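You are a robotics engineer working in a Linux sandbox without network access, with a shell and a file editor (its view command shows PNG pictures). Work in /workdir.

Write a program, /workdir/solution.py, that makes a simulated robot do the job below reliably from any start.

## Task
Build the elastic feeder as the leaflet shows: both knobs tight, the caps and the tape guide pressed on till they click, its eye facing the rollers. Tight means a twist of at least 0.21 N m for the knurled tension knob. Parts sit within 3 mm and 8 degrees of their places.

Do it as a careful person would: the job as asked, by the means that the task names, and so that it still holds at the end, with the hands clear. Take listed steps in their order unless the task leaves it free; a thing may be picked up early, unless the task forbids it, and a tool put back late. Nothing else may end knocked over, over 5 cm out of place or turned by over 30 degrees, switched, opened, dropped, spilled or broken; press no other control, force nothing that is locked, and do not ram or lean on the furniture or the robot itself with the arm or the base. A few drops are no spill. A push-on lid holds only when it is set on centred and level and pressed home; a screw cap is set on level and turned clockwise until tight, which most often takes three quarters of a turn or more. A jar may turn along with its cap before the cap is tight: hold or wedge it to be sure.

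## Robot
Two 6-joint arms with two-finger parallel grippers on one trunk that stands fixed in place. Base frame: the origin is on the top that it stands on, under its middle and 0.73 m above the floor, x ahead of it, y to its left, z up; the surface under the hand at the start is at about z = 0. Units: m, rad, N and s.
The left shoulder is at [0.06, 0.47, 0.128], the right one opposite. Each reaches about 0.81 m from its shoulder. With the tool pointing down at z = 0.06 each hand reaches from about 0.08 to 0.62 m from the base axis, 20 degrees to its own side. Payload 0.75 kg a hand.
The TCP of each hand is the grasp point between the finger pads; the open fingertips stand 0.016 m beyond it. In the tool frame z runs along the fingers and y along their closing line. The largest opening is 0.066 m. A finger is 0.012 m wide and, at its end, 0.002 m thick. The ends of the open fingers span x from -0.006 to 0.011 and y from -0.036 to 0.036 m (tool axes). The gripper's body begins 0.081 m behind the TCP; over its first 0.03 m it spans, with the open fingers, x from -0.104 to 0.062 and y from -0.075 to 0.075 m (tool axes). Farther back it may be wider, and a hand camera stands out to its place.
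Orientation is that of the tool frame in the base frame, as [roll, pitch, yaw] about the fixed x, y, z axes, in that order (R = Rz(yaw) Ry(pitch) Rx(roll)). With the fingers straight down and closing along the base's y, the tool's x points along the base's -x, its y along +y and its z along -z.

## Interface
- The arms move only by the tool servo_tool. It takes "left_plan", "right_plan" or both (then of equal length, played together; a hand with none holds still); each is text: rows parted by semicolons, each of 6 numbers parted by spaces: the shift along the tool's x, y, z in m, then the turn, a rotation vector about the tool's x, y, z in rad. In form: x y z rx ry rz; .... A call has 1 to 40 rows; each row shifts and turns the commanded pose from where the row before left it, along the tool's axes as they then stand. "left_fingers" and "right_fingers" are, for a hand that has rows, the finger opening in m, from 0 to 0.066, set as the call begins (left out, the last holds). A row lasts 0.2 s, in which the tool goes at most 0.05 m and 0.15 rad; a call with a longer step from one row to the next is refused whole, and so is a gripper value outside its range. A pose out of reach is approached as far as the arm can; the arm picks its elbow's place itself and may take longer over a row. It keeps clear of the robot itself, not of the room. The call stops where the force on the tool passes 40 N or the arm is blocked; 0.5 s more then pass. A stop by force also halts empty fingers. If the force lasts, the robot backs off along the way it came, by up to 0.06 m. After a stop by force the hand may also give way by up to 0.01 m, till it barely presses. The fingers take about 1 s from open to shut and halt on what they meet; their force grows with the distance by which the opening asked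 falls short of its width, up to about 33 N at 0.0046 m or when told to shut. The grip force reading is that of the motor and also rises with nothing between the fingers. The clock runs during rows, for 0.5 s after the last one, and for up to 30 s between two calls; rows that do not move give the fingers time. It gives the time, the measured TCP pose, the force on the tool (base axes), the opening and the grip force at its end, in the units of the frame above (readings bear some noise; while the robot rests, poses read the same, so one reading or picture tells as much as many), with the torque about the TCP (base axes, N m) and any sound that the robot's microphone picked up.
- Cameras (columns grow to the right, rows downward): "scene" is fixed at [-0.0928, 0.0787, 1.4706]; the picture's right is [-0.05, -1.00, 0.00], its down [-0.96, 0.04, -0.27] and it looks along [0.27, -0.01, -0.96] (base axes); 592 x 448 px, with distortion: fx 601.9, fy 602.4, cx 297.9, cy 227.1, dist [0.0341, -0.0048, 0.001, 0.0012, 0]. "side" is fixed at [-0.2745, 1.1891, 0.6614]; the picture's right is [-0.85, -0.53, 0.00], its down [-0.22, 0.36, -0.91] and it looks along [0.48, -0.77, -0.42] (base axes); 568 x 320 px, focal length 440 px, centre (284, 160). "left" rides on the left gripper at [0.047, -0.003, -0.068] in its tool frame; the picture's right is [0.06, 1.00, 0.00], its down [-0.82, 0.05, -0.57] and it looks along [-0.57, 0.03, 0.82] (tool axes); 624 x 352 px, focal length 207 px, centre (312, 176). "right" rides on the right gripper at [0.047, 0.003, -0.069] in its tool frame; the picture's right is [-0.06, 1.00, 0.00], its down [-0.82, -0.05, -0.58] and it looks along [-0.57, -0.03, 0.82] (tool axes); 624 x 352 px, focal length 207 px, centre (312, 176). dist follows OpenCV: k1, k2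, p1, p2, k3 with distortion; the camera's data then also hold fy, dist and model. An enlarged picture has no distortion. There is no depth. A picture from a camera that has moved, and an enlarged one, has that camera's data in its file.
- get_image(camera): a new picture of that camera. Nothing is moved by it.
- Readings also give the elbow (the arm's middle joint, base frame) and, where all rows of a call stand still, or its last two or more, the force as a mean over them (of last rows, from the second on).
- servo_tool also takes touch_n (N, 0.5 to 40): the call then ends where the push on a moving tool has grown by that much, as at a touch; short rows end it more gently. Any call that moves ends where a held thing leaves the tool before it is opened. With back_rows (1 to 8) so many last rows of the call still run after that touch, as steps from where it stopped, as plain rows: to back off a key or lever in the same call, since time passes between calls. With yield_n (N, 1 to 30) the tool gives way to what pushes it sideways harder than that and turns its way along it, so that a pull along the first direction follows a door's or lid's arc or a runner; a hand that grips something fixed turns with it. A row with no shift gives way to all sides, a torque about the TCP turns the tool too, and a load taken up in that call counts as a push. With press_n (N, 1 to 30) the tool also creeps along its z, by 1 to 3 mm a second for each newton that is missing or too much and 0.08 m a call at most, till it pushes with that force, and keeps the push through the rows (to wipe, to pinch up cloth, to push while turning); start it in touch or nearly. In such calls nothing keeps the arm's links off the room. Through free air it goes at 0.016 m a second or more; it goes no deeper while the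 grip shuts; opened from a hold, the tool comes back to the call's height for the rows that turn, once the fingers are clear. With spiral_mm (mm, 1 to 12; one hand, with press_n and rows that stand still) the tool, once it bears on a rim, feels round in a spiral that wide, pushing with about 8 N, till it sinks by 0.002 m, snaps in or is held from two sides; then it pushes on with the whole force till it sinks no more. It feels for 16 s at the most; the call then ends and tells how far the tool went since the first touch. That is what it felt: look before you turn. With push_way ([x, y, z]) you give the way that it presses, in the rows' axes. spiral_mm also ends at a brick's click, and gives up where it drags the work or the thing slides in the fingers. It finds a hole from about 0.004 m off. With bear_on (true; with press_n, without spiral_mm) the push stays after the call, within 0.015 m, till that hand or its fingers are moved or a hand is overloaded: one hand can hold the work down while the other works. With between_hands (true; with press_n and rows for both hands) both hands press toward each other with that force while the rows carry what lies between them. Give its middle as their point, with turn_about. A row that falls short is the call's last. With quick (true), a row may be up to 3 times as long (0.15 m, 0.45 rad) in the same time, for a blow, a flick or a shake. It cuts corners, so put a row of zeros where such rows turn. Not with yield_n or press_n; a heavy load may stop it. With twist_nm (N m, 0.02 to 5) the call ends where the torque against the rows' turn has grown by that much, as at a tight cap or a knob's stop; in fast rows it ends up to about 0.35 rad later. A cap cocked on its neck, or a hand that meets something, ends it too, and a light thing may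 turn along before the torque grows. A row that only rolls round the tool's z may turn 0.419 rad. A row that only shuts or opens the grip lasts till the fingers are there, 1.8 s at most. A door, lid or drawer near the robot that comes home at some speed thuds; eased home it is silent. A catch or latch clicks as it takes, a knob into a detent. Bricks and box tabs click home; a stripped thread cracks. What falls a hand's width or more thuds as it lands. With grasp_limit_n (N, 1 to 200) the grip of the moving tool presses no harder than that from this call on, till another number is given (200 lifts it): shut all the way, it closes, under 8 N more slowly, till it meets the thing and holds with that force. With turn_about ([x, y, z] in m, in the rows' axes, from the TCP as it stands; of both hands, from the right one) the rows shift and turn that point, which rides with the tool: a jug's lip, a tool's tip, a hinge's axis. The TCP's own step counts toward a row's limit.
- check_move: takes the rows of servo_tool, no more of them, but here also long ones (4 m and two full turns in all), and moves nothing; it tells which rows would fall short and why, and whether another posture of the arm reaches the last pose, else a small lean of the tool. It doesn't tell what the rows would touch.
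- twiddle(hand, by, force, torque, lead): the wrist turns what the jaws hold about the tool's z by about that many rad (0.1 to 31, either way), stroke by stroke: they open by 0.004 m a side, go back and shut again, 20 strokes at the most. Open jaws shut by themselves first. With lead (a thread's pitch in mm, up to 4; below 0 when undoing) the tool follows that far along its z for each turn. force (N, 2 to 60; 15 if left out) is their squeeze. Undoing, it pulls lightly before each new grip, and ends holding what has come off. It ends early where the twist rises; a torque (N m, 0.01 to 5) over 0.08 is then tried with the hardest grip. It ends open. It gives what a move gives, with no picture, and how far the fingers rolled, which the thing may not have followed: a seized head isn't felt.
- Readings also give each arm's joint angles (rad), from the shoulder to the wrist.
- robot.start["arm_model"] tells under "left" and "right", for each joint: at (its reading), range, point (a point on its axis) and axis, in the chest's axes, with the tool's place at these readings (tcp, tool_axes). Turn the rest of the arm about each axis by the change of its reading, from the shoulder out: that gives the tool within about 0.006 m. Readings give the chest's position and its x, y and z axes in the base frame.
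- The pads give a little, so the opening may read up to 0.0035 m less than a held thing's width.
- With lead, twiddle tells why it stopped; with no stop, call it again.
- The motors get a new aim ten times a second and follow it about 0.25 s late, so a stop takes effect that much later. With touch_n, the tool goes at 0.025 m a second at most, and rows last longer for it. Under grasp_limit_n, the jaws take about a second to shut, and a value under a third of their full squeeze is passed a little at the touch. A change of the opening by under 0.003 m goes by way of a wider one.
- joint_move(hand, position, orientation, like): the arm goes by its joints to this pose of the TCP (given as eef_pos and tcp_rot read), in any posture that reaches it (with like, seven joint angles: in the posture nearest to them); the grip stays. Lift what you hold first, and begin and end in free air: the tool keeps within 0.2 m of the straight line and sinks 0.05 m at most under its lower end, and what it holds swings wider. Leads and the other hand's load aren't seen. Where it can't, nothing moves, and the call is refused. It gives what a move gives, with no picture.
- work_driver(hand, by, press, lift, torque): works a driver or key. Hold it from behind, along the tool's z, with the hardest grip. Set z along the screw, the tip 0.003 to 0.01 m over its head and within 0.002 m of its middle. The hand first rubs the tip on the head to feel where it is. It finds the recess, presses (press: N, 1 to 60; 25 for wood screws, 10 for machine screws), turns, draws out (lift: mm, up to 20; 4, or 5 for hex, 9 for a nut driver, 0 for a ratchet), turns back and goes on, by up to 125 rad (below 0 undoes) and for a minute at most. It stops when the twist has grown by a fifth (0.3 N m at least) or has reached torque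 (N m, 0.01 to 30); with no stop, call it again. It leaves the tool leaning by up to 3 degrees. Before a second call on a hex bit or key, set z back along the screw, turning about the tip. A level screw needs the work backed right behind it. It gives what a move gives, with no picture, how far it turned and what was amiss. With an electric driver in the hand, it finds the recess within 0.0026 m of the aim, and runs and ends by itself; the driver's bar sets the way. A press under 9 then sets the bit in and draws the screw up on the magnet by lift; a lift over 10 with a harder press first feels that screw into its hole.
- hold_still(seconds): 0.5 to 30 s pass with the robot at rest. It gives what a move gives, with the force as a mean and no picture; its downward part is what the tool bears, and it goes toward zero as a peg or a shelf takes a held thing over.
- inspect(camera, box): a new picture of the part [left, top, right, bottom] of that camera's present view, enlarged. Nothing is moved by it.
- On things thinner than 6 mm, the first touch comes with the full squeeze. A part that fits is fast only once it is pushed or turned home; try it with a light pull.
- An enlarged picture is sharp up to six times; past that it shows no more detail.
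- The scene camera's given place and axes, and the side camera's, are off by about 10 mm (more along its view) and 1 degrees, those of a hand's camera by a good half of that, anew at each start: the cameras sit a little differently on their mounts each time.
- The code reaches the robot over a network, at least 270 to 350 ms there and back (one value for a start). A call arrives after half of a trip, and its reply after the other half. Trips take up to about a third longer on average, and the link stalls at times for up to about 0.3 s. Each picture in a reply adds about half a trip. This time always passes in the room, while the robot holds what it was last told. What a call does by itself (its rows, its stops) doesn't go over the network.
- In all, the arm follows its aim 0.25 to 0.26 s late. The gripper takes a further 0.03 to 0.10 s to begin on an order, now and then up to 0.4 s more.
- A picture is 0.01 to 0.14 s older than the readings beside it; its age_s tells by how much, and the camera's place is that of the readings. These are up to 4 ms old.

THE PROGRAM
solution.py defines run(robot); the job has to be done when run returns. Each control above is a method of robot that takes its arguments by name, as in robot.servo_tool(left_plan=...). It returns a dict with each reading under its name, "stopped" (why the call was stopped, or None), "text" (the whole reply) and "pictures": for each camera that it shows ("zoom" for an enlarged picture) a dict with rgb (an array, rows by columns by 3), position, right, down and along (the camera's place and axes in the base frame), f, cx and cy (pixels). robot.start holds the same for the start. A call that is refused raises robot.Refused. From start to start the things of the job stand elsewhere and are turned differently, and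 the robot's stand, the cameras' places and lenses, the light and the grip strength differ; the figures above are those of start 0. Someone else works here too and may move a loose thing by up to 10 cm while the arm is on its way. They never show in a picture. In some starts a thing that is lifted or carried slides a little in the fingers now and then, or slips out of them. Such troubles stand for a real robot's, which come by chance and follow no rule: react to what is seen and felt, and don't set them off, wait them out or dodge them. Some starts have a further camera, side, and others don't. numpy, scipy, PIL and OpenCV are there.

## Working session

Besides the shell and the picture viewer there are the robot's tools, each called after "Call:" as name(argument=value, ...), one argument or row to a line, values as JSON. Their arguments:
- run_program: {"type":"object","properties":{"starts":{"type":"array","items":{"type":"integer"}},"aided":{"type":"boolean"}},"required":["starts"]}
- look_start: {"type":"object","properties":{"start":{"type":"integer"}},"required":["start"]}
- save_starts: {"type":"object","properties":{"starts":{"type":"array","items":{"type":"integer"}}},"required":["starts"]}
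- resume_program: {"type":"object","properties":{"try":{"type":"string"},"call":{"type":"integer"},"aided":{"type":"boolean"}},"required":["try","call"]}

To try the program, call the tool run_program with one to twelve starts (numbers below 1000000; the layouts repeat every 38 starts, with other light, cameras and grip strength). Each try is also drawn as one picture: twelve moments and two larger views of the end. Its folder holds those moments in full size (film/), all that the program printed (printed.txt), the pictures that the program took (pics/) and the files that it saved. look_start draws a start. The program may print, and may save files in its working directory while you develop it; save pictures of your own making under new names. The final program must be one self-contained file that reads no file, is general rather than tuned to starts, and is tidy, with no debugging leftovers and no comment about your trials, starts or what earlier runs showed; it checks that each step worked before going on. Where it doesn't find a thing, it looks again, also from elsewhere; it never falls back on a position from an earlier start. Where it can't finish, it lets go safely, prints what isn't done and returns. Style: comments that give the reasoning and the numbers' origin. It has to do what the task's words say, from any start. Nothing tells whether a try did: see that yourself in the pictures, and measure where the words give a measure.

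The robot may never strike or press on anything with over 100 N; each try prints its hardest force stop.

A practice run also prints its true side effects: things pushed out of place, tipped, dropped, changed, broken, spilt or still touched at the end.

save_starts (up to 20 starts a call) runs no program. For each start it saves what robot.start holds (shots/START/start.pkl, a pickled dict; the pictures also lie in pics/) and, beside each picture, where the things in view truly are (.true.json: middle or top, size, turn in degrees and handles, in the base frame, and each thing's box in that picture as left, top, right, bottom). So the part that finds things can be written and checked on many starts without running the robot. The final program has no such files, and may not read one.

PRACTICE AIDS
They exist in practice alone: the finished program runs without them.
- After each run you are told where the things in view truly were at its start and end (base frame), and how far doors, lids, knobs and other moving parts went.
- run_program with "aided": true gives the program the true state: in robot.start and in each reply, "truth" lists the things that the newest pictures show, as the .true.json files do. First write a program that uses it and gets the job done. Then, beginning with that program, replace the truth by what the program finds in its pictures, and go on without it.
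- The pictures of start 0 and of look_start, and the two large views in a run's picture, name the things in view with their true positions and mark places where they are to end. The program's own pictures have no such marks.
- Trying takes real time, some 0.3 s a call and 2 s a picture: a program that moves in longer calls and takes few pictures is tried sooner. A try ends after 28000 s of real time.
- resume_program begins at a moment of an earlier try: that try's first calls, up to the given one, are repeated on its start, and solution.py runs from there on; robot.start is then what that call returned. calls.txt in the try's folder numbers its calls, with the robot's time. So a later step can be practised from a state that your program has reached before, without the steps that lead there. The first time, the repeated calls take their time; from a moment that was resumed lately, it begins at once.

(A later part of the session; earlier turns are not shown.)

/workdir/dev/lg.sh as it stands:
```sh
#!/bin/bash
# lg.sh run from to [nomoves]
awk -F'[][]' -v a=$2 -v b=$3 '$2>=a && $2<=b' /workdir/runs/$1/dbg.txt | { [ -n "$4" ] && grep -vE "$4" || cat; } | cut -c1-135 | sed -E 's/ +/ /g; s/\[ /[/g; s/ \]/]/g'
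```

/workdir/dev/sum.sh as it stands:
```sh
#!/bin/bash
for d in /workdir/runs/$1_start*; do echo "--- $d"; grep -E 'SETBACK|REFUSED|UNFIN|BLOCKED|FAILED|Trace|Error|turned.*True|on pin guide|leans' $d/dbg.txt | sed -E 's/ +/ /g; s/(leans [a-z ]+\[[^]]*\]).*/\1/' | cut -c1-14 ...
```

Call:
run_program(
  starts=[60,98,152,153,154,155,156,157,159,160],
)

```text
start 60: the program ran to its end; ended at 1773 s after 964 calls; force stops 0; side effects: none; picture: runs/032_start60/film.png
truly, at the start (base frame, m): feeder base middle [0.275, -0.01, 0.052], turned -90.0 degrees; brake pad middle [0.157, -0.011, 0.004], turned -153.0 degrees; spool plate middle [0.094, 0.068, 0.005], turned -155.0 degrees; black elastic spool middle [0.187, 0.363, 0.026], turned 129.0 degrees; spool collar middle [0.298, 0.444, 0.006], turned 137.0 degrees; brake pad middle [0.387, -0.093, 0.004], turned 113.0 degrees; spool plate middle [0.254, 0.257, 0.005], turned -22.0 degrees; white elastic spool middle [0.488, 0.328, 0.026], turned -130.0 degrees; spool collar middle [0.444, 0.254, 0.006], turned -100.0 degrees; small roller middle [0.392, -0.411, 0.015], turned -180.0 degrees; large roller middle [0.426, -0.29, 0.015], turned -118.0 degrees; small roller middle [0.381, -0.041, 0.015], turned 102.0 degrees; roller bridge middle [0.523, -0.256, 0.005], turned -119.0 degrees; knurled tension knob middle [0.314, -0.256, 0.008], turned -143.0 degrees; knurled tension knob middle [0.278, -0.375, 0.008], turned 75.0 degrees; pin cap middle [0.278, -0.201, 0.009], turned 5.0 degrees
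truly, at the end (base frame, m): feeder base middle [0.275, -0.01, 0.052], turned -90.0 degrees; brake pad middle [0.287, 0.087, 0.017], turned -132.0 degrees; spool plate middle [0.287, 0.008, 0.025], turned 176.0 degrees; black elastic spool middle [0.288, 0.088, 0.056], turned 110.0 degrees; spool collar middle [0.287, 0.088, 0.088], turned 77.0 degrees; brake pad middle [0.287, 0.009, 0.017], turned 143.0 degrees; spool plate middle [0.288, 0.088, 0.025], turned -31.0 degrees; white elastic spool middle [0.287, 0.008, 0.056], turned -170.0 degrees; spool collar middle [0.287, 0.008, 0.088], turned -179.0 degrees; small roller middle [0.233, -0.074, 0.028], turned -139.0 degrees; large roller middle [0.275, -0.074, 0.028], turned 23.0 degrees; small roller middle [0.317, -0.073, 0.028], turned 82.0 degrees; roller bridge middle [0.276, -0.074, 0.048], turned 90.0 degrees; knurled tension knob middle [0.287, 0.088, 0.101], turned -117.0 degrees; knurled tension knob middle [0.287, 0.008, 0.101], turned 81.0 degrees; pin cap middle [0.233, -0.074, 0.061], turned 25.0 degrees
The feeder is built.

start 98: the program ran to its end; ended at 1753 s after 995 calls; force stops 0; side effects: none; picture: runs/032_start98/film.png
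truly, at the start (base frame, m): feeder base middle [0.275, -0.01, 0.052], turned -90.0 degrees; brake pad middle [0.157, -0.011, 0.004], turned -153.0 degrees; spool plate middle [0.094, 0.068, 0.005], turned -155.0 degrees; black elastic spool middle [0.187, 0.363, 0.026], turned 129.0 degrees; spool collar middle [0.298, 0.444, 0.006], turned 137.0 degrees; brake pad middle [0.387, -0.093, 0.004], turned 113.0 degrees; spool plate middle [0.254, 0.257, 0.005], turned -22.0 degrees; white elastic spool middle [0.488, 0.328, 0.026], turned -130.0 degrees; spool collar middle [0.444, 0.254, 0.006], turned -100.0 degrees; small roller middle [0.392, -0.411, 0.015], turned -180.0 degrees; large roller middle [0.426, -0.29, 0.015], turned -118.0 degrees; small roller middle [0.381, -0.041, 0.015], turned 102.0 degrees; roller bridge middle [0.523, -0.256, 0.005], turned -119.0 degrees; knurled tension knob middle [0.314, -0.256, 0.008], turned -143.0 degrees; knurled tension knob middle [0.278, -0.375, 0.008], turned 75.0 degrees; pin cap middle [0.278, -0.201, 0.009], turned 5.0 degrees
truly, at the end (base frame, m): feeder base middle [0.275, -0.01, 0.052], turned -90.0 degrees; brake pad middle [0.288, 0.088, 0.017], turned -133.0 degrees; spool plate middle [0.287, 0.008, 0.025], turned 175.0 degrees; black elastic spool middle [0.287, 0.088, 0.056], turned 128.0 degrees; spool collar middle [0.288, 0.008, 0.088], turned 77.0 degrees; brake pad middle [0.287, 0.009, 0.017], turned 134.0 degrees; spool plate middle [0.287, 0.088, 0.025], turned -30.0 degrees; white elastic spool middle [0.288, 0.008, 0.056], turned 179.0 degrees; spool collar middle [0.287, 0.088, 0.088], turned 171.0 degrees; small roller middle [0.317, -0.073, 0.028], turned -172.0 degrees; large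 roller middle [0.275, -0.073, 0.028], turned -107.0 degrees; small roller middle [0.233, -0.073, 0.028], turned 132.0 degrees; roller bridge middle [0.275, -0.073, 0.048], turned -90.0 degrees; knurled tension knob middle [0.287, 0.088, 0.101], turned -138.0 degrees; knurled tension knob middle [0.287, 0.008, 0.101], turned 90.0 degrees; pin cap middle [0.233, -0.074, 0.061], turned 26.0 degrees
The feeder is built.

start 152: the program ran to its end; ended at 1554 s after 851 calls; force stops 0; side effects: none; picture: runs/032_start152/film.png
truly, at the start (base frame, m): feeder base middle [0.325, 0.04, 0.052], turned -90.0 degrees; brake pad middle [0.458, -0.072, 0.004], turned 61.0 degrees; spool plate middle [0.439, 0.291, 0.005], turned 11.0 degrees; black elastic spool middle [0.28, 0.525, 0.026], turned -174.0 degrees; spool collar middle [0.484, 0.085, 0.006], turned -25.0 degrees; brake pad middle [0.339, 0.405, 0.004], turned 49.0 degrees; spool plate middle [0.599, 0.422, 0.005], turned -106.0 degrees; white elastic spool middle [0.631, 0.327, 0.026], turned -9.0 degrees; spool collar middle [0.329, 0.237, 0.006], turned -53.0 degrees; small roller middle [0.217, -0.057, 0.015], turned -146.0 degrees; large roller middle [0.464, -0.245, 0.015], turned -86.0 degrees; small roller middle [0.377, -0.317, 0.015], turned -4.0 degrees; roller bridge middle [0.208, -0.329, 0.005], turned 16.0 degrees; knurled tension knob middle [0.255, -0.227, 0.008], turned -74.0 degrees; knurled tension knob middle [0.309, -0.137, 0.008], turned -93.0 degrees; pin cap middle [0.418, -0.178, 0.009], turned 156.0 degrees
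truly, at the end (base frame, m): feeder base middle [0.325, 0.04, 0.052], turned -90.0 degrees; brake pad middle [0.337, 0.059, 0.017], turned 71.0 degrees; spool plate middle [0.337, 0.139, 0.025], turned -11.0 degrees; black elastic spool middle [0.337, 0.138, 0.056], turned 126.0 degrees; spool collar middle [0.337, 0.058, 0.088], turned 54.0 degrees; brake pad middle [0.338, 0.138, 0.017], turned 9.0 degrees; spool plate middle [0.338, 0.058, 0.025], turned -158.0 degrees; white elastic spool middle [0.337, 0.058, 0.056], turned 130.0 degrees; spool collar middle [0.337, 0.137, 0.088], turned -65.0 degrees; small roller middle [0.283, -0.024, 0.028], turned -156.0 degrees; large roller middle [0.325, -0.024, 0.028], turned -76.0 degrees; small roller middle [0.367, -0.023, 0.028], turned -3.0 degrees; roller bridge middle [0.325, -0.024, 0.048], turned -90.0 degrees; knurled tension knob middle [0.337, 0.058, 0.101], turned -49.0 degrees; knurled tension knob middle [0.337, 0.138, 0.101], turned -66.0 degrees; pin cap middle [0.367, -0.024, 0.061], turned 176.0 degrees
The feeder is built.

start 153: the program ran to its end; ended at 1732 s after 918 calls; force stops 0; side effects: none; picture: runs/032_start153/film.png
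truly, at the start (base frame, m): feeder base middle [0.285, 0.086, 0.052], turned -84.0 degrees; brake pad middle [0.326, 0.421, 0.004], turned 92.0 degrees; spool plate middle [0.143, 0.252, 0.005], turned -42.0 degrees; black elastic spool middle [0.43, 0.386, 0.026], turned 108.0 degrees; spool collar middle [0.426, 0.106, 0.006], turned -91.0 degrees; brake pad middle [0.524, 0.354, 0.004], turned 80.0 degrees; spool plate middle [0.351, 0.291, 0.005], turned -154.0 degrees; white elastic spool middle [0.208, 0.392, 0.026], turned -172.0 degrees; spool collar middle [0.411, 0.018, 0.006], turned -16.0 degrees; small roller middle [0.165, -0.046, 0.015], turned -132.0 degrees; large roller middle [0.522, -0.32, 0.015], turned 55.0 degrees; small roller middle [0.469, 0.171, 0.015], turned -151.0 degrees; roller bridge middle [0.281, -0.243, 0.005], turned -23.0 degrees; knurled tension knob middle [0.367, -0.211, 0.008], turned -103.0 degrees; knurled tension knob middle [0.445, -0.337, 0.008], turned -23.0 degrees; pin cap middle [0.392, -0.067, 0.009], turned 47.0 degrees
truly, at the end (base frame, m): feeder base middle [0.285, 0.086, 0.052], turned -84.0 degrees; brake pad middle [0.287, 0.184, 0.017], turned 48.0 degrees; spool plate middle [0.296, 0.105, 0.025], turned -27.0 degrees; black elastic spool middle [0.287, 0.185, 0.056], turned 63.0 degrees; spool collar middle [0.287, 0.184, 0.088], turned -106.0 degrees; brake pad middle [0.295, 0.104, 0.017], turned -73.0 degrees; spool plate middle [0.287, 0.184, 0.025], turned -178.0 degrees; white elastic spool middle [0.295, 0.105, 0.056], turned 163.0 degrees; spool collar middle [0.296, 0.105, 0.088], turned -21.0 degrees; small roller middle [0.334, 0.026, 0.028], turned -77.0 degrees; large roller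 middle [0.291, 0.023, 0.028], turned 91.0 degrees; small roller middle [0.25, 0.018, 0.028], turned -175.0 degrees; roller bridge middle [0.292, 0.023, 0.048], turned -84.0 degrees; knurled tension knob middle [0.287, 0.185, 0.101], turned -72.0 degrees; knurled tension knob middle [0.295, 0.105, 0.101], turned 36.0 degrees; pin cap middle [0.333, 0.026, 0.061], turned 12.0 degrees
The feeder is built.

start 154: the program ran to its end; ended at 1559 s after 821 calls; force stops 0; side effects: none; picture: runs/032_start154/film.png
truly, at the start (base frame, m): feeder base middle [0.239, -0.016, 0.052], turned 108.0 degrees; brake pad middle [0.388, 0.155, 0.004], turned 170.0 degrees; spool plate middle [0.348, 0.457, 0.005], turned 101.0 degrees; black elastic spool middle [0.192, 0.188, 0.026], turned -98.0 degrees; spool collar middle [0.261, 0.249, 0.006], turned -49.0 degrees; brake pad middle [0.423, 0.038, 0.004], turned 130.0 degrees; spool plate middle [0.405, 0.264, 0.005], turned 140.0 degrees; white elastic spool middle [0.576, 0.331, 0.026], turned 86.0 degrees; spool collar middle [0.399, 0.366, 0.006], turned 77.0 degrees; small roller middle [0.39, -0.31, 0.015], turned -4.0 degrees; large roller middle [0.409, -0.092, 0.015], turned -168.0 degrees; small roller middle [0.5, -0.38, 0.015], turned 38.0 degrees; roller bridge middle [0.32, -0.416, 0.005], turned 2.0 degrees; knurled tension knob middle [0.576, -0.278, 0.008], turned 142.0 degrees; knurled tension knob middle [0.144, -0.261, 0.008], turned 126.0 degrees; pin cap middle [0.301, -0.195, 0.009], turned 107.0 degrees
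truly, at the end (base frame, m): feeder base middle [0.239, -0.016, 0.052], turned 108.0 degrees; brake pad middle [0.233, -0.037, 0.017], turned 138.0 degrees; spool plate middle [0.258, -0.113, 0.025], turned -132.0 degrees; black elastic spool middle [0.258, -0.113, 0.056], turned -31.0 degrees; spool collar middle [0.258, -0.113, 0.088], turned -122.0 degrees; brake pad middle [0.258, -0.112, 0.017], turned 106.0 degrees; spool plate middle [0.234, -0.037, 0.025], turned 97.0 degrees; white elastic spool middle [0.234, -0.036, 0.056], turned 33.0 degrees; spool collar middle [0.233, -0.036, 0.088], turned 25.0 degrees; small roller middle [0.179, 0.033, 0.028], turned -27.0 degrees; large roller middle [0.219, 0.046, 0.028], turned -160.0 degrees; small roller middle [0.259, 0.058, 0.028], turned -44.0 degrees; roller bridge middle [0.219, 0.046, 0.048], turned -72.0 degrees; knurled tension knob middle [0.233, -0.037, 0.101], turned 76.0 degrees; knurled tension knob middle [0.258, -0.113, 0.101], turned 90.0 degrees; pin cap middle [0.179, 0.032, 0.061], turned 113.0 degrees
The feeder is built.

start 155: the program ran to its end; ended at 1824 s after 947 calls; force stops 0; side effects: none; picture: runs/032_start155/film.png
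truly, at the start (base frame, m): feeder base middle [0.188, 0.092, 0.052], turned 93.0 degrees; brake pad middle [0.381, 0.482, 0.004], turned 180.0 degrees; spool plate middle [0.431, -0.032, 0.005], turned 87.0 degrees; black elastic spool middle [0.385, 0.392, 0.026], turned 114.0 degrees; spool collar middle [0.339, 0.278, 0.006], turned 150.0 degrees; brake pad middle [0.529, 0.335, 0.004], turned 118.0 degrees; spool plate middle [0.453, 0.25, 0.005], turned 75.0 degrees; white elastic spool middle [0.272, 0.288, 0.026], turned 167.0 degrees; spool collar middle [0.312, 0.387, 0.006], turned -145.0 degrees; small roller middle [0.327, 0.056, 0.015], turned 41.0 degrees; large roller middle [0.477, -0.258, 0.015], turned -50.0 degrees; small roller middle [0.44, 0.055, 0.015], turned 80.0 degrees; roller bridge middle [0.352, -0.139, 0.005], turned -75.0 degrees; knurled tension knob middle [0.253, -0.431, 0.008], turned -18.0 degrees; knurled tension knob middle [0.362, -0.078, 0.008], turned 1.0 degrees; pin cap middle [0.369, -0.237, 0.009], turned -99.0 degrees
truly, at the end (base frame, m): feeder base middle [0.188, 0.092, 0.052], turned 93.0 degrees; brake pad middle [0.181, -0.007, 0.017], turned 103.0 degrees; spool plate middle [0.178, 0.073, 0.025], turned 99.0 degrees; black elastic spool middle [0.182, -0.007, 0.056], turned 57.0 degrees; spool collar middle [0.182, -0.006, 0.088], turned 114.0 degrees; brake pad middle [0.178, 0.073, 0.017], turned 131.0 degrees; spool plate middle [0.182, -0.007, 0.025], turned 48.0 degrees; white elastic spool middle [0.177, 0.073, 0.056], turned 131.0 degrees; spool collar middle [0.177, 0.073, 0.088], turned 158.0 degrees; small roller middle [0.143, 0.153, 0.028], turned 76.0 degrees; large roller middle [0.185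, 0.156, 0.028], turned -25.0 degrees; small roller middle [0.227, 0.158, 0.028], turned 83.0 degrees; roller bridge middle [0.185, 0.156, 0.048], turned 93.0 degrees; knurled tension knob middle [0.177, 0.073, 0.101], turned 20.0 degrees; knurled tension knob middle [0.182, -0.007, 0.101], turned -11.0 degrees; pin cap middle [0.227, 0.158, 0.061], turned -106.0 degrees
The feeder is built.

start 156: the program ran to its end; ended at 1659 s after 885 calls; force stops 0; side effects: none; picture: runs/032_start156/film.png
truly, at the start (base frame, m): feeder base middle [0.201, 0.061, 0.052], turned -71.0 degrees; brake pad middle [0.346, 0.181, 0.004], turned -156.0 degrees; spool plate middle [0.486, 0.459, 0.005], turned 56.0 degrees; black elastic spool middle [0.369, 0.343, 0.026], turned -41.0 degrees; spool collar middle [0.271, 0.381, 0.006], turned 68.0 degrees; brake pad middle [0.403, 0.223, 0.004], turned 70.0 degrees; spool plate middle [0.497, 0.348, 0.005], turned 110.0 degrees; white elastic spool middle [0.271, 0.566, 0.026], turned 42.0 degrees; spool collar middle [0.456, 0.089, 0.006], turned -126.0 degrees; small roller middle [0.468, 0.156, 0.015], turned 79.0 degrees; large roller middle [0.363, -0.072, 0.015], turned 83.0 degrees; small roller middle [0.344, 0.087, 0.015], turned -16.0 degrees; roller bridge middle [0.343, -0.286, 0.005], turned -168.0 degrees; knurled tension knob middle [0.462, -0.144, 0.008], turned -82.0 degrees; knurled tension knob middle [0.231, -0.169, 0.008], turned 17.0 degrees; pin cap middle [0.395, 0.115, 0.009], turned 94.0 degrees
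truly, at the end (base frame, m): feeder base middle [0.201, 0.061, 0.052], turned -71.0 degrees; brake pad middle [0.181, 0.157, 0.017], turned -177.0 degrees; spool plate middle [0.206, 0.081, 0.025], turned -35.0 degrees; black elastic spool middle [0.181, 0.158, 0.056], turned -82.0 degrees; spool collar middle [0.207, 0.082, 0.088], turned 39.0 degrees; brake pad middle [0.207, 0.081, 0.017], turned 36.0 degrees; spool plate middle [0.181, 0.157, 0.025], turned 50.0 degrees; white elastic spool middle [0.206, 0.082, 0.056], turned -53.0 degrees; spool collar middle [0.181, 0.157, 0.088], turned -148.0 degrees; small roller middle [0.181, -0.014, 0.028], turned 28.0 degrees; large roller middle [0.221, 0.001, 0.028], turned 92.0 degrees; small roller middle [0.261, 0.013, 0.028], turned 33.0 degrees; roller bridge middle [0.222, 0.001, 0.048], turned 109.0 degrees; knurled tension knob middle [0.181, 0.158, 0.101], turned -97.0 degrees; knurled tension knob middle [0.206, 0.082, 0.101], turned 11.0 degrees; pin cap middle [0.181, -0.013, 0.061], turned 63.0 degrees
The feeder is built.

start 157: the program ran to its end; ended at 1645 s after 908 calls; force stops 0; side effects: none; picture: runs/032_start157/film.png
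truly, at the start (base frame, m): feeder base middle [0.209, 0.108, 0.052], turned -10.0 degrees; brake pad middle [0.457, 0.229, 0.004], turned 176.0 degrees; spool plate middle [0.366, 0.341, 0.005], turned 32.0 degrees; black elastic spool middle [0.485, 0.444, 0.026], turned -47.0 degrees; spool collar middle [0.402, 0.1, 0.006], turned 93.0 degrees; brake pad middle [0.219, 0.387, 0.004], turned -179.0 degrees; spool plate middle [0.157, 0.294, 0.005], turned -132.0 degrees; white elastic spool middle [0.387, 0.513, 0.026], turned 76.0 degrees; spool collar middle [0.468, 0.123, 0.006], turned -6.0 degrees; small roller middle [0.459, -0.315, 0.015], turned -37.0 degrees; large roller middle [0.527, -0.204, 0.015], turned 155.0 degrees; small roller middle [0.138, -0.308, 0.015], turned 147.0 degrees; roller bridge middle [0.243, -0.026, 0.005], turned 80.0 degrees; knurled tension knob middle [0.161, -0.108, 0.008], turned 145.0 degrees; knurled tension knob middle [0.583, -0.16, 0.008], turned -110.0 degrees; pin cap middle [0.367, -0.024, 0.009], turned -58.0 degrees
truly, at the end (base frame, m): feeder base middle [0.208, 0.106, 0.052], turned -9.0 degrees; brake pad middle [0.114, 0.133, 0.017], turned -131.0 degrees; spool plate middle [0.114, 0.133, 0.025], turned -5.0 degrees; black elastic spool middle [0.113, 0.133, 0.056], turned -125.0 degrees; spool collar middle [0.113, 0.134, 0.088], turned 54.0 degrees; spool plate middle [0.192, 0.121, 0.025], turned -141.0 degrees; white elastic spool middle [0.192, 0.121, 0.056], turned 17.0 degrees; spool collar middle [0.193, 0.12, 0.088], turned 76.0 degrees; small roller middle [0.265, 0.055, 0.028], turned -135.0 degrees; large roller middle [0.272, 0.096, 0.028], turned -163.0 degrees; small roller middle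 [0.278, 0.138, 0.028], turned -82.0 degrees; roller bridge middle [0.272, 0.097, 0.048], turned -8.0 degrees; knurled tension knob middle [0.114, 0.134, 0.101], turned 122.0 degrees; knurled tension knob middle [0.193, 0.121, 0.101], turned 106.0 degrees; pin cap middle [0.278, 0.138, 0.061], turned -57.0 degrees; pin cap middle [0.265, 0.055, 0.061], turned 47.0 degrees
The feeder is built.

start 159: the program ran to its end; ended at 1639 s after 865 calls; force stops 0; side effects: none; picture: runs/032_start159/film.png
truly, at the start (base frame, m): feeder base middle [0.234, 0.006, 0.052], turned -116.0 degrees; brake pad middle [0.425, 0.018, 0.004], turned 176.0 degrees; spool plate middle [0.545, 0.283, 0.005], turned 1.0 degrees; black elastic spool middle [0.398, 0.241, 0.026], turned -60.0 degrees; spool collar middle [0.407, 0.165, 0.006], turned 57.0 degrees; brake pad middle [0.405, 0.11, 0.004], turned -101.0 degrees; spool plate middle [0.367, 0.429, 0.005], turned -52.0 degrees; white elastic spool middle [0.246, 0.38, 0.026], turned -70.0 degrees; spool collar middle [0.426, 0.339, 0.006], turned 89.0 degrees; small roller middle [0.526, -0.38, 0.015], turned -158.0 degrees; large roller middle [0.435, -0.038, 0.015], turned -80.0 degrees; small roller middle [0.428, -0.421, 0.015], turned 5.0 degrees; roller bridge middle [0.397, -0.186, 0.005], turned -81.0 degrees; knurled tension knob middle [0.445, -0.36, 0.008], turned 15.0 degrees; knurled tension knob middle [0.396, -0.247, 0.008], turned 86.0 degrees; pin cap middle [0.19, -0.317, 0.009], turned 86.0 degrees
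truly, at the end (base frame, m): feeder base middle [0.234, 0.006, 0.052], turned -116.0 degrees; brake pad middle [0.254, 0.016, 0.017], turned 160.0 degrees; spool plate middle [0.289, 0.088, 0.025], turned -47.0 degrees; black elastic spool middle [0.289, 0.088, 0.056], turned -87.0 degrees; spool collar middle [0.289, 0.088, 0.088], turned 40.0 degrees; brake pad middle [0.289, 0.088, 0.017], turned -107.0 degrees; spool plate middle [0.254, 0.016, 0.025], turned -108.0 degrees; white elastic spool middle [0.253, 0.016, 0.056], turned -116.0 degrees; spool collar middle [0.253, 0.017, 0.088], turned 42.0 degrees; small roller middle [0.169, -0.032, 0.028], turned -94.0 degrees; large roller middle [0.206, -0.051, 0.028], turned -96.0 degrees; small roller middle [0.244, -0.07, 0.028], turned 120.0 degrees; roller bridge middle [0.207, -0.051, 0.048], turned 64.0 degrees; knurled tension knob middle [0.288, 0.088, 0.101], turned 22.0 degrees; knurled tension knob middle [0.253, 0.017, 0.101], turned 98.0 degrees; pin cap middle [0.244, -0.07, 0.061], turned 99.0 degrees
The feeder is built.

start 160: the program ran to its end; ended at 1657 s after 891 calls; force stops 0; side effects: none; picture: runs/032_start160/film.png
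truly, at the start (base frame, m): feeder base middle [0.225, 0.04, 0.052], turned -90.0 degrees; brake pad middle [0.283, 0.33, 0.004], turned -34.0 degrees; spool plate middle [0.279, 0.506, 0.005], turned -103.0 degrees; black elastic spool middle [0.183, 0.288, 0.026], turned 31.0 degrees; spool collar middle [0.352, -0.004, 0.006], turned -125.0 degrees; brake pad middle [0.263, 0.249, 0.004], turned 147.0 degrees; spool plate middle [0.432, 0.319, 0.005], turned 18.0 degrees; white elastic spool middle [0.192, 0.398, 0.026], turned -73.0 degrees; spool collar middle [0.335, 0.133, 0.006], turned 12.0 degrees; small roller middle [0.355, -0.379, 0.015], turned -129.0 degrees; large roller middle [0.351, 0.186, 0.015], turned 158.0 degrees; small roller middle [0.361, -0.326, 0.015], turned -50.0 degrees; roller bridge middle [0.325, -0.158, 0.005], turned -97.0 degrees; knurled tension knob middle [0.397, -0.259, 0.008], turned 98.0 degrees; knurled tension knob middle [0.375, -0.1, 0.008], turned 35.0 degrees; pin cap middle [0.255, -0.454, 0.009], turned 86.0 degrees
truly, at the end (base frame, m): feeder base middle [0.225, 0.04, 0.052], turned -90.0 degrees; brake pad middle [0.237, 0.138, 0.017], turned -64.0 degrees; spool plate middle [0.236, 0.138, 0.025], turned -173.0 degrees; black elastic spool middle [0.237, 0.138, 0.056], turned 32.0 degrees; spool collar middle [0.237, 0.058, 0.088], turned -136.0 degrees; brake pad middle [0.237, 0.058, 0.017], turned 127.0 degrees; spool plate middle [0.237, 0.058, 0.025], turned -131.0 degrees; white elastic spool middle [0.237, 0.059, 0.056], turned -92.0 degrees; spool collar middle [0.236, 0.138, 0.088], turned 0.0 degrees; small roller middle [0.267, -0.023, 0.028], turned -119.0 degrees; large roller middle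 [0.225, -0.024, 0.028], turned 157.0 degrees; small roller middle [0.183, -0.023, 0.028], turned -10.0 degrees; roller bridge middle [0.226, -0.023, 0.048], turned -90.0 degrees; knurled tension knob middle [0.236, 0.138, 0.101], turned 109.0 degrees; knurled tension knob middle [0.236, 0.058, 0.101], turned -76.0 degrees; pin cap middle [0.267, -0.024, 0.061], turned 147.0 degrees
The feeder is built.
```

```bash
cd /workdir; cp -r src src_v9; cd dev; ./sum.sh 032 | sed 's#/workdir/runs/##'; grep -E "(on pin|pressed) pad|DONE the pad" ../runs/032_start157/dbg.txt
```

```text
--- 032_start152
[280] on pin guide [-0.1 0. 0.4] yaw 3.0 0.57
[607] leans knob [0.67, 0.39, 0.36]
[713] turned 38.34 True [0.23 0.27 0.35 0.38 0.37]
[840] turned 38.39 True [0.24 0.35 0.36 0.42]
snaps: 3
--- 032_start153
[284] SETBACK the guide has gone
[289] SETBACK things lie otherwise than planned
[314] on pin guide [-0.1 -0.1 -0.2] yaw 4.5 0.59
[625] leans knob [0.64, 0.36, 0.38]
[745] turned 38.41 True [0.27 0.37 0.36 0.44]
[785] leans knob [0.66, 0.35, 0.38]
[907] turned 38.39 True [0.19 0.27 0.35 0.38 0.4 ]
snaps: 3
--- 032_start154
[260] SETBACK things lie otherwise than planned
[298] on pin guide [-0. 0. -0.2] yaw 0.0 0.6
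[688] turned 38.37 True [0.24 0.25 0.32 0.32 0.43]
[810] turned 38.69 True [0.2 0.29 0.29 0.34 0.35 0.34 0.35 0.26 0.36]
snaps: 3
--- 032_start155
[121] leans large roller [0.74, 0.28]
[125] leans large roller [0.13, 0.21]
[125] measure large roller FAILED 0.21
[125] SETBACK the large roller isn't where it was seen
[138] leans large roller [0.73, 0.3]
[229] leans bridge [0.94]
[366] on pin guide [ 0.1 -0.2 0.3] yaw 3.0 0.6
[791] turned 38.68 True [0.23 0.32 0.37 0.41]
[937] turned 39.02 True [0.26 0.26 0.31 0.21 0.27 0.35 0.21 0.27 0.38 0.47]
snaps: 3
--- 032_start156
[276] on pin guide [-0.1 -0.2 -0.3] yaw -7.5 0.59
[277] SETBACK the guide's eye doesn't face the rollers
[282] on pin guide [ 0.1 -0.2 0.8] yaw 0.0 0.63
[294] on pin guide [0. 0. 0.7] yaw 3.0 0.62
[295] SETBACK the guide on the end pin hasn't clicked
[302] on pin guide [ 0.5 0.1 -0.4] yaw -1.5 0.54
[313] on pin guide [-0.1 0.1 -0. ] yaw 1.5 0.57
[641] leans knob [0.64, 0.37, 0.37]
[747] turned 38.32 True [0.18 0.3 0.33 0.36 0.43]
[874] turned 38.51 True [0.19 0.14 0.21 0.28 0.32 0.35 0.4 ]
snaps: 4
--- 032_start157
[320] on pin guide [-0.1 0.1 0.3] yaw 1.5 0.58
[738] turned 38.50 True [0.21 0.27 0.14 0.24 0.3 0.38 0.43]
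[761] REFUSED joint_move it found no way there; nothing moved
[762] SETBACK the right arm was held up: a pose was out of reach
[764] REFUSED joint_move it found no way there; nothing moved
[768] REFUSED joint_move it found no way there; nothing moved
[788] leans knob [0.66, 0.41, 0.32]
[897] turned 38.44 True [0.24 0.27 0.28 0.39 0.42]
snaps: 3
--- 032_start159
[281] on pin guide [0.1 0. 0.4] yaw 1.5 0.58
[282] SETBACK the guide on the end pin hasn't clicked
[287] on pin guide [-0.1 -0. 0.6] yaw 1.5 0.58
[300] on pin guide [-0.1 -0.2 -0.5] yaw 1.5 0.62
[732] turned 38.63 True [0.19 0.32 0.36 0.37 0.46]
[854] turned 38.61 True [0.2 0.27 0.36 0.35 0.3 0.23 0.19 0.39]
snaps: 4
--- 032_start160
[277] SETBACK things lie otherwise than planned
[312] on pin guide [ 0.2 -0.1 0.1] yaw -1.5 0.66
[641] leans knob [0.61, 0.35, 0.36]
[747] turned 38.59 True [0.21 0.15 0.23 0.26 0.3 0.31 0.41 0.43]
[880] turned 38.67 True [0.25 0.29 0.34 0.38 0.45]
snaps: 3
--- 032_start60
[197] leans bridge [0.93]
[265] SETBACK the cap has gone
[274] leans cap [0.79, 0.46, 0.68]
[300] SETBACK things lie otherwise than planned
[340] on pin guide [-0.1 0.1 0.1] yaw -4.5 0.59
[680] leans knob [0.61, 0.34, 0.35]
[798] turned 38.30 True [0.2 0.25 0.34 0.42 0.46]
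[953] turned 38.53 True [0.27 0.23 0.23 0.34 0.29 0.5 ]
snaps: 3
--- 032_start98
[126] SETBACK the small roller has gone
[132] leans small roller [0.75, 0.31]
[195] leans bridge [0.94]
[300] SETBACK things lie otherwise than planned
[373] on pin guide [-0. -0. 0.1] yaw -3.0 0.61
[551] entered spool -0.3 BLOCKED
[561] entered spool -0.3 BLOCKED
[571] entered spool -0.2 BLOCKED
[574] SETBACK the spool won't go onto the pin
[594] leans spool [0.71, 0.26]
[859] turned 38.68 True [0.18 0.25 0.34 0.33 0.27 0.28 0.37 0.46]
[984] turned 38.37 True [0.26 0.37 0.38 0.46]
snaps: 3
[358] pressed pad height -0.5 []
[362] on pin pad [-0.1 -0.3 -0.5] yaw 0.0 0.6
[363] DONE the pad on the outer spindle
[395] pressed pad height 1.1 []
[399] on pin pad [-0.1 -0.4  0.5] yaw 0.0 0.6
[400] DONE the pad on the inner spindle
```

View /workdir/runs/032_start157/film.png

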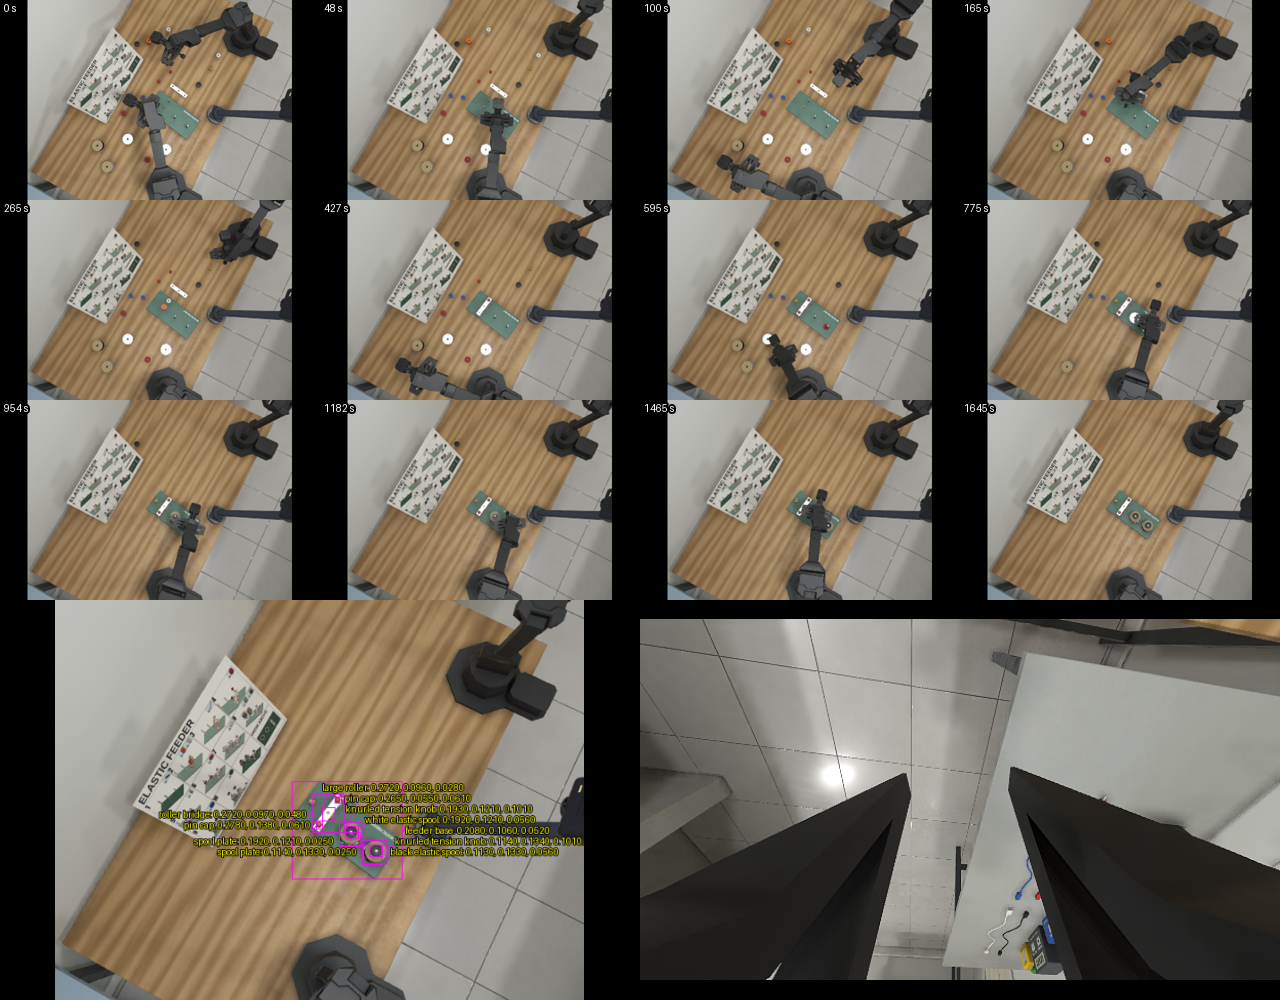

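```bash
cd /workdir/dev; ./lg.sh 032_start159 272 300 'base right|base left|load'; echo; ./lg.sh 032_start156 268 313 'base right|base left|load' | grep -E "snap|pop|pressed|on pin|SETB|\. . [256] "
```

```text
[272] . r 0 [176. -101. 59.] err [-0.1 0.3 0.5] F [0. 1. 1.] w 16.1 t [-0. -0. -2. -3.] 
[274] offset [-0.13 -0.21] miss 0.25 over entry 5.4 [-0.2 0.3 -0.3]
[275] . r 0 [176. -101. 47.] err [-0.4 0.2 0.6] F [2. 0. 1.] w 16.1 t [-0. -0. -2. -3.] 
[275] entered guide -5.4 
[276] . r 3 [176. -101. 41.] err [-0.3 -0. 0.9] F [0. 0. 4.] w 16.1 t [-0. -0. -2. -3.] 
[277] . r 6 [176. -102. 39.] err [0.2 -0.8 -0.4] F [-1. -2. 20.] w 16.1 t [-0. -0. -2. -3.] snap
[277] pressed guide height -0.4 ['snap']
[278] . r 2 [176. -102. 39.] err [0.1 -0.8 -0.1] F [-1. -2. 10.] w 16.1 t [-0. -0. -2. -3.] 
[279] . r 5 [176. -101. 40.] err [0.6 -0.5 0.3] F [-0. -0. -0.] w 26.5 t [-0. -0. -2. -3.] pop
[281] on pin guide [0.1 0. 0.4] yaw 1.5 0.58
[282] . r 4 [175. -101. 91.] err [-1. -0.7 -2.8] F [0. 1. -1.] w 26.5 t [-0. -0. -2. -3.] 
[282] SETBACK the guide on the end pin hasn't clicked
[283] . r 6 [175. -100. 168.] err [-0.5 0.8 -1.6] F [0. 1. -1.] w 26.5 t [-0. -0. -2. -3.] 
[284] . r 40 [183. -102. 108.] err [0.3 -0.7 -2.3] F [0. 1. -2.] w 26.5 t [-0. -0. -2. -3.] 
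[285] . r 0 [178. -100. 99.] err [1.2 -0.1 0.3] F [0. 0. 2.] w 26.5 t [-0. -0. -2. -3.] 
[287] on pin guide [-0.1 -0. 0.6] yaw 1.5 0.58
[288] . r 0 [183. -101. 92.] err [-0.7 1. -0.5] F [-0. 1. 2.] w 26.5 t [-0. 0. -2. 1.] 
[289] . r 0 [177. -100. 80.] err [-0.3 0.3 -0.5] F [-0. 1. 2.] w 26.5 t [-0. 0. -2. 1.] 
[291] . r 0 [184. -102. 90.] err [-0. -0.2 -2.3] F [1. -0. -2.] w 26.5 t [-0. -1. -2. 1.] 
[292] . r 0 [179. -100. 81.] err [1. 0.5 0.3] F [-0. -0. 1.] w 26.5 t [-0. -1. -2. 1.] 
[294] . r 0 [179. -100. 38.] err [0.9 0.5 -0.2] F [1. 1. 2.] w 26.5 t [-0. -1. -2. 1.] 
[295] . r 5 [178. -101. 37.] err [0.4 -0.2 -1.1] F [-0. -1. 7.] w 16.5 t [-0. -1. -2. 1.] snap
[296] . r 2 [178. -101. 37.] err [-0.1 -0.1 0.3] F [-1. -4. 15.] w 16.5 t [-0. -1. -2. 1.] 
[296] pressed guide height 0.3 ['snap']
[297] . r 2 [178. -101. 37.] err [-0.1 0. 0.] F [-1. -2. 12.] w 16.5 t [-0. -1. -2. 1.] 
[298] . r 5 [178. -101. 37.] err [-0.1 -0.1 0.1] F [-0. -0. -0.] w 25.5 t [-0. -1. -2. 1.] 
[300] on pin guide [-0.1 -0.2 -0.5] yaw 1.5 0.62

[272] . r 6 [240. -55. 34.] err [-0.3 -0.7 -0.4] F [1. -0. 16.] w 16.6 t [0. 0. -1. 2.] snap
[272] pressed guide height -0.4 ['snap']
[273] . r 2 [240. -55. 34.] err [-0.5 -0.5 -0.] F [-1. -4. 7.] w 16.6 t [0. 0. -1. 2.] 
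[274] . r 5 [240. -55. 34.] err [-0.4 -0.4 0.2] F [-0. -1. -0.] w 25.4 t [0. 0. -1. 2.] 
[276] on pin guide [-0.1 -0.2 -0.3] yaw -7.5 0.59
[277] SETBACK the guide's eye doesn't face the rollers
[278] . r 6 [239. -54. 170.] err [-1.7 0.1 -0.] F [-0. -0. -2.] w 25.4 t [0. 0. -1. 2.] 
[282] on pin guide [0.1 -0.2 0.8] yaw 0.0 0.63
[287] . r 5 [240. -54. 37.] err [0.6 -0.3 -0.9] F [1. 0. 7.] w 16.7 t [-0. -0. -1. 2.] 
[288] . r 2 [240. -54. 37.] err [-0.1 -0.1 0.9] F [-2. -1. 13.] w 16.7 t [-0. -0. -1. 2.] 
[289] . r 6 [240. -54. 37.] err [-0.1 -0.1 0.4] F [-0. 1. 17.] w 16.7 t [-0. -0. -1. 2.] 
[290] . r 6 [239. -55. 36.] err [-0.3 -0.2 -0.1] F [0. 3. 19.] w 16.7 t [-0. -0. -1. 2.] 
[290] pressed guide height -0.1 []
[291] . r 2 [239. -55. 36.] err [-0.4 -0.1 -0.1] F [-2. -2. 5.] w 16.7 t [-0. -0. -1. 2.] 
[292] . r 5 [239. -55. 36.] err [-0.3 -0.2 0.] F [-0. -0. -0.] w 25.4 t [-0. -0. -1. 2.] 
[294] on pin guide [0. 0. 0.7] yaw 3.0 0.62
[295] SETBACK the guide on the end pin hasn't clicked
[296] . r 6 [240. -55. 168.] err [-0.1 -0.4 -1.6] F [-0. -1. -3.] w 25.4 t [-0. -0. -1. 2.] 
[302] on pin guide [0.5 0.1 -0.4] yaw -1.5 0.54
[307] . l 5 [237. -55. 35.] err [0.5 1.2 -1.3] F [-1. 2. 7.] w 16.6 t [0. 0. -0. -3.] 
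[308] . l 2 [237. -55. 35.] err [0.2 -0.1 -0.5] F [-0. -0. 5.] w 16.6 t [0. 0. -0. -3.] pop
[309] . l 6 [238. -55. 35.] err [0.8 -0. -0.8] F [1. -6. 17.] w 16.6 t [0. 0. -0. -3.] snap
[309] pressed guide height -0.8 ['pop', 'snap']
[310] . l 2 [237. -55. 35.] err [0.2 -0.3 0.] F [-1. -2. 6.] w 16.6 t [0. 0. -0. -3.] 
[311] . l 5 [238. -54. 32.] err [0.8 1. -2.3] F [-0. 1. 1.] w 25.5 t [0. 0. -0. -3.] 
[313] on pin guide [-0.1 0.1 -0.] yaw 1.5 0.57
```

```bash
cd /workdir/dev; ./lg.sh 032_start98 546 576 'base right|base left'; echo; ./lg.sh 032_start157 750 776 'base right|base left|load'
```

```text
[546] offset [1.56 -0.29] miss 1.58 over entry 5.1 [-0.1 -0.5 0.4]
[547] . l 0 [287. 85. 162.] err [0.1 0.4 -1.7] F [-0. 1. -3.] w 53.2 t [-0. -0. -1. 1.] 
[548] . l 0 [291. 87. 148.] err [-0.5 -0.4 -0.3] F [0. -1. 2.] w 53.2 t [-0. -0. -1. 1.] 
[549] load spool [-7.7 1. 36.4] moved [-0.3 -0. 0.2] [0.1 0.4 -0.1] 0.76
[550] offset [-0.19 -0.52] miss 0.55 over entry 4.1 [0.2 0.4 -0.3]
[551] . l 0 [292. 88. 142.] err [0.4 0.1 5.7] F [0. -0. 17.] w 53.2 t [-0. -0. -0. 1.] 
[551] entered spool -0.3 BLOCKED
[552] load spool [-8.1 0.6 36.1] moved [0.5 -0.1 0.2] [-0.3 -0.5 0.2] 0.8
[553] offset [0.28 -0.48] miss 0.56 over entry 0.3 [-0.3 -0.3 -0.]
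[554] . l 2 [291. 88. 153.] err [-0.6 0.1 -1.1] F [-0. -0. -3.] w 53.2 t [-0. -0. -0. 1.] 
[555] load spool [-7.9 0.7 36.4] moved [-0.3 -0. -0.1] [0. 0.2 -0.] 0.75
[556] offset [-0.15 -0.91] miss 0.92 over entry 12.1 [-0.3 -0.2 -0.1]
[557] . l 0 [286. 85. 163.] err [-0.3 0.2 -0.4] F [0. -1. -3.] w 53.2 t [-0. -0. -0. 1.] 
[558] . l 0 [292. 87. 148.] err [-0.1 -0.4 0.3] F [-0. -2. 0.] w 53.2 t [-0. -0. -0. 1.] 
[559] load spool [-8.2 0.5 36.5] moved [0.4 -0.1 -0.3] [-0.1 -0.4 0.1] 0.81
[560] offset [0.5 -0.29] miss 0.58 over entry 5.1 [-0.1 -0.3 -0.]
[561] . l 0 [292. 88. 142.] err [0.1 0.3 5.7] F [1. -1. 16.] w 53.2 t [-0. -0. -1. 1.] 
[561] entered spool -0.3 BLOCKED
[562] load spool [-8.1 0.5 36.4] moved [-0.1 0. 0.2] [0.1 0.2 -0.] 0.76
[563] offset [0.21 -0.2] miss 0.29 over entry -0.1 [0.2 -0.2 0.]
[564] . l 2 [292. 88. 153.] err [-0.2 0.2 -1.4] F [-0. 1. -3.] w 53.2 t [-0. -0. -1. 1.] 
[565] load spool [-8.2 0.2 36.3] moved [0.3 -0.3 0.] [-0.4 -0.3 0.2] 0.79
[566] offset [0.72 -0.55] miss 0.91 over entry 11.9 [-0.1 -0.4 -0.2]
[567] . l 0 [287. 86. 163.] err [0. 0.4 -1.1] F [-0. 0. -3.] w 53.2 t [-0. -0. -1. 1.] 
[568] . l 0 [292. 88. 148.] err [-0.1 -0.1 0.3] F [1. -1. 1.] w 53.2 t [-0. -0. -1. 1.] 
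[569] load spool [-8.4 0.1 36.4] moved [0.2 0.1 -0.2] [-0.1 -0.2 0.1] 0.75
[570] offset [-0.04 -0.34] miss 0.34 over entry 4.1 [-0.2 -0.1 -0.2]
[571] . l 0 [292. 88. 142.] err [0.2 0.3 5.8] F [0. -2. 18.] w 53.2 t [-0. -0. -1. 1.] 
[571] entered spool -0.2 BLOCKED
[572] load spool [-7.8 0.2 36.3] moved [-0.4 -0.2 0.3] [-0. 0.4 -0.1] 0.74
[573] offset [-0.39 -0.06] miss 0.39 over entry 0.2 [0.1 0.2 -0.1]
[574] . l 2 [292. 88. 154.] err [0.5 -0.4 0.5] F [1. 2. -3.] w 53.2 t [-0. -0. -1. 1.] 
[574] SETBACK the spool won't go onto the pin
[575] . l 2 [292. 88. 169.] err [0.1 0.2 -1.2] F [-0. 0. -3.] w 53.2 t [-0. -0. -1. 1.] 
[576] . l 5 [292. 88. 170.] err [0.2 -0.3 0.3] F [-0. 1. -3.] w 53.2 t [-0. -0. -1. 1.] 

[750] measure knob [0. -0.3] yaw 0 z 0.0 0.62
[751] . r 0 [587. -163. 51.] err [0.2 0.7 -0.2] F [2. 1. 1.] w 45.6 t [1. 1. -1. -2.] 
[752] . r 0 [584. -159. 37.] err [1.1 -0.2 -0.3] F [1. 0. 1.] w 45.6 t [1. 1. -1. -2.] 
[753] measure knob [0.2 0.5] yaw 0 z -0.4 0.58
[754] . r 0 [584. -158. 19.] err [0.8 0.3 0.5] F [1. -1. 6.] w 45.6 t [1. 1. -0. -2.] 
[755] . r 5 [582. -156. 20.] err [-0.8 2.5 0.8] F [0. -0. 9.] w 28.1 t [1. 1. -0. -2.] 
[757] . r 37 [194. 104. 148.] err [0.3 1.6 -2.3] F [-2. -3. -0.] w 28.2 t [1. 1. -0. -2.] 
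[758] . r 0 [192. 122. 123.] err [-0.2 0.2 -18.9] F [2. 4. 0.] w 28.2 t [1. 1. -0. -2.] 
[760] offset [-0.02 0.25] miss 0.25 over entry -3.3 [-0.7 0.3 0.4]
[761] REFUSED joint_move it found no way there; nothing moved
[762] . r 2 [192. 108. 140.] err [-0.9 6.5 -6.2] F [-0. 0. -3.] w 28.4 t [1. 1. 12. 4.] a pose was out of reach 
[762] SETBACK the right arm was held up: a pose was out of reach
[763] . r 4 [185. 84. 126.] err [-0.5 -0.1 4.7] F [1. 4. -0.] w 28.4 t [1. 1. 12. 4.] 
[764] REFUSED joint_move it found no way there; nothing moved
[765] . r 1 [186. 83. 123.] err [-0.3 -0.2 1.3] F [1. 5. -0.] w 28.4 t [1. 1. 12. 4.] 
[766] . r 5 [186. 83. 123.] err [-0.3 -0.3 1.5] F [1. 5. 0.] w 28.4 t [1. 1. 12. 4.] 
[767] . r 5 [178. 54. 125.] err [-0. -0.5 1.4] F [2. 6. 0.] w 28.4 t [1. 1. 12. 4.] 
[768] REFUSED joint_move it found no way there; nothing moved
[769] . r 1 [178. 54. 126.] err [-0. -0.5 2.2] F [1. 3. -0.] w 28.4 t [1. 1. 12. 4.] 
[770] . r 27 [115. -316. 215.] err [-2.6 1. 0.8] F [1. 1. -3.] w 28.4 t [1. 1. 12. 4.] 
[771] . r 0 [112. -314. 214.] err [0.1 0. 14.1] F [-0. -0. 1.] w 28.4 t [1. 1. 12. 4.] 
[773] . r 19 [155. -200. 104.] err [-0.6 1.3 1.8] F [-0. -1. -2.] w 28.4 t [1. 1. 1. 4.] 
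[774] . r 0 [151. -198. 94.] err [0.6 2.1 3.5] F [0. 1. 1.] w 28.4 t [1. 1. 1. 4.] 
```

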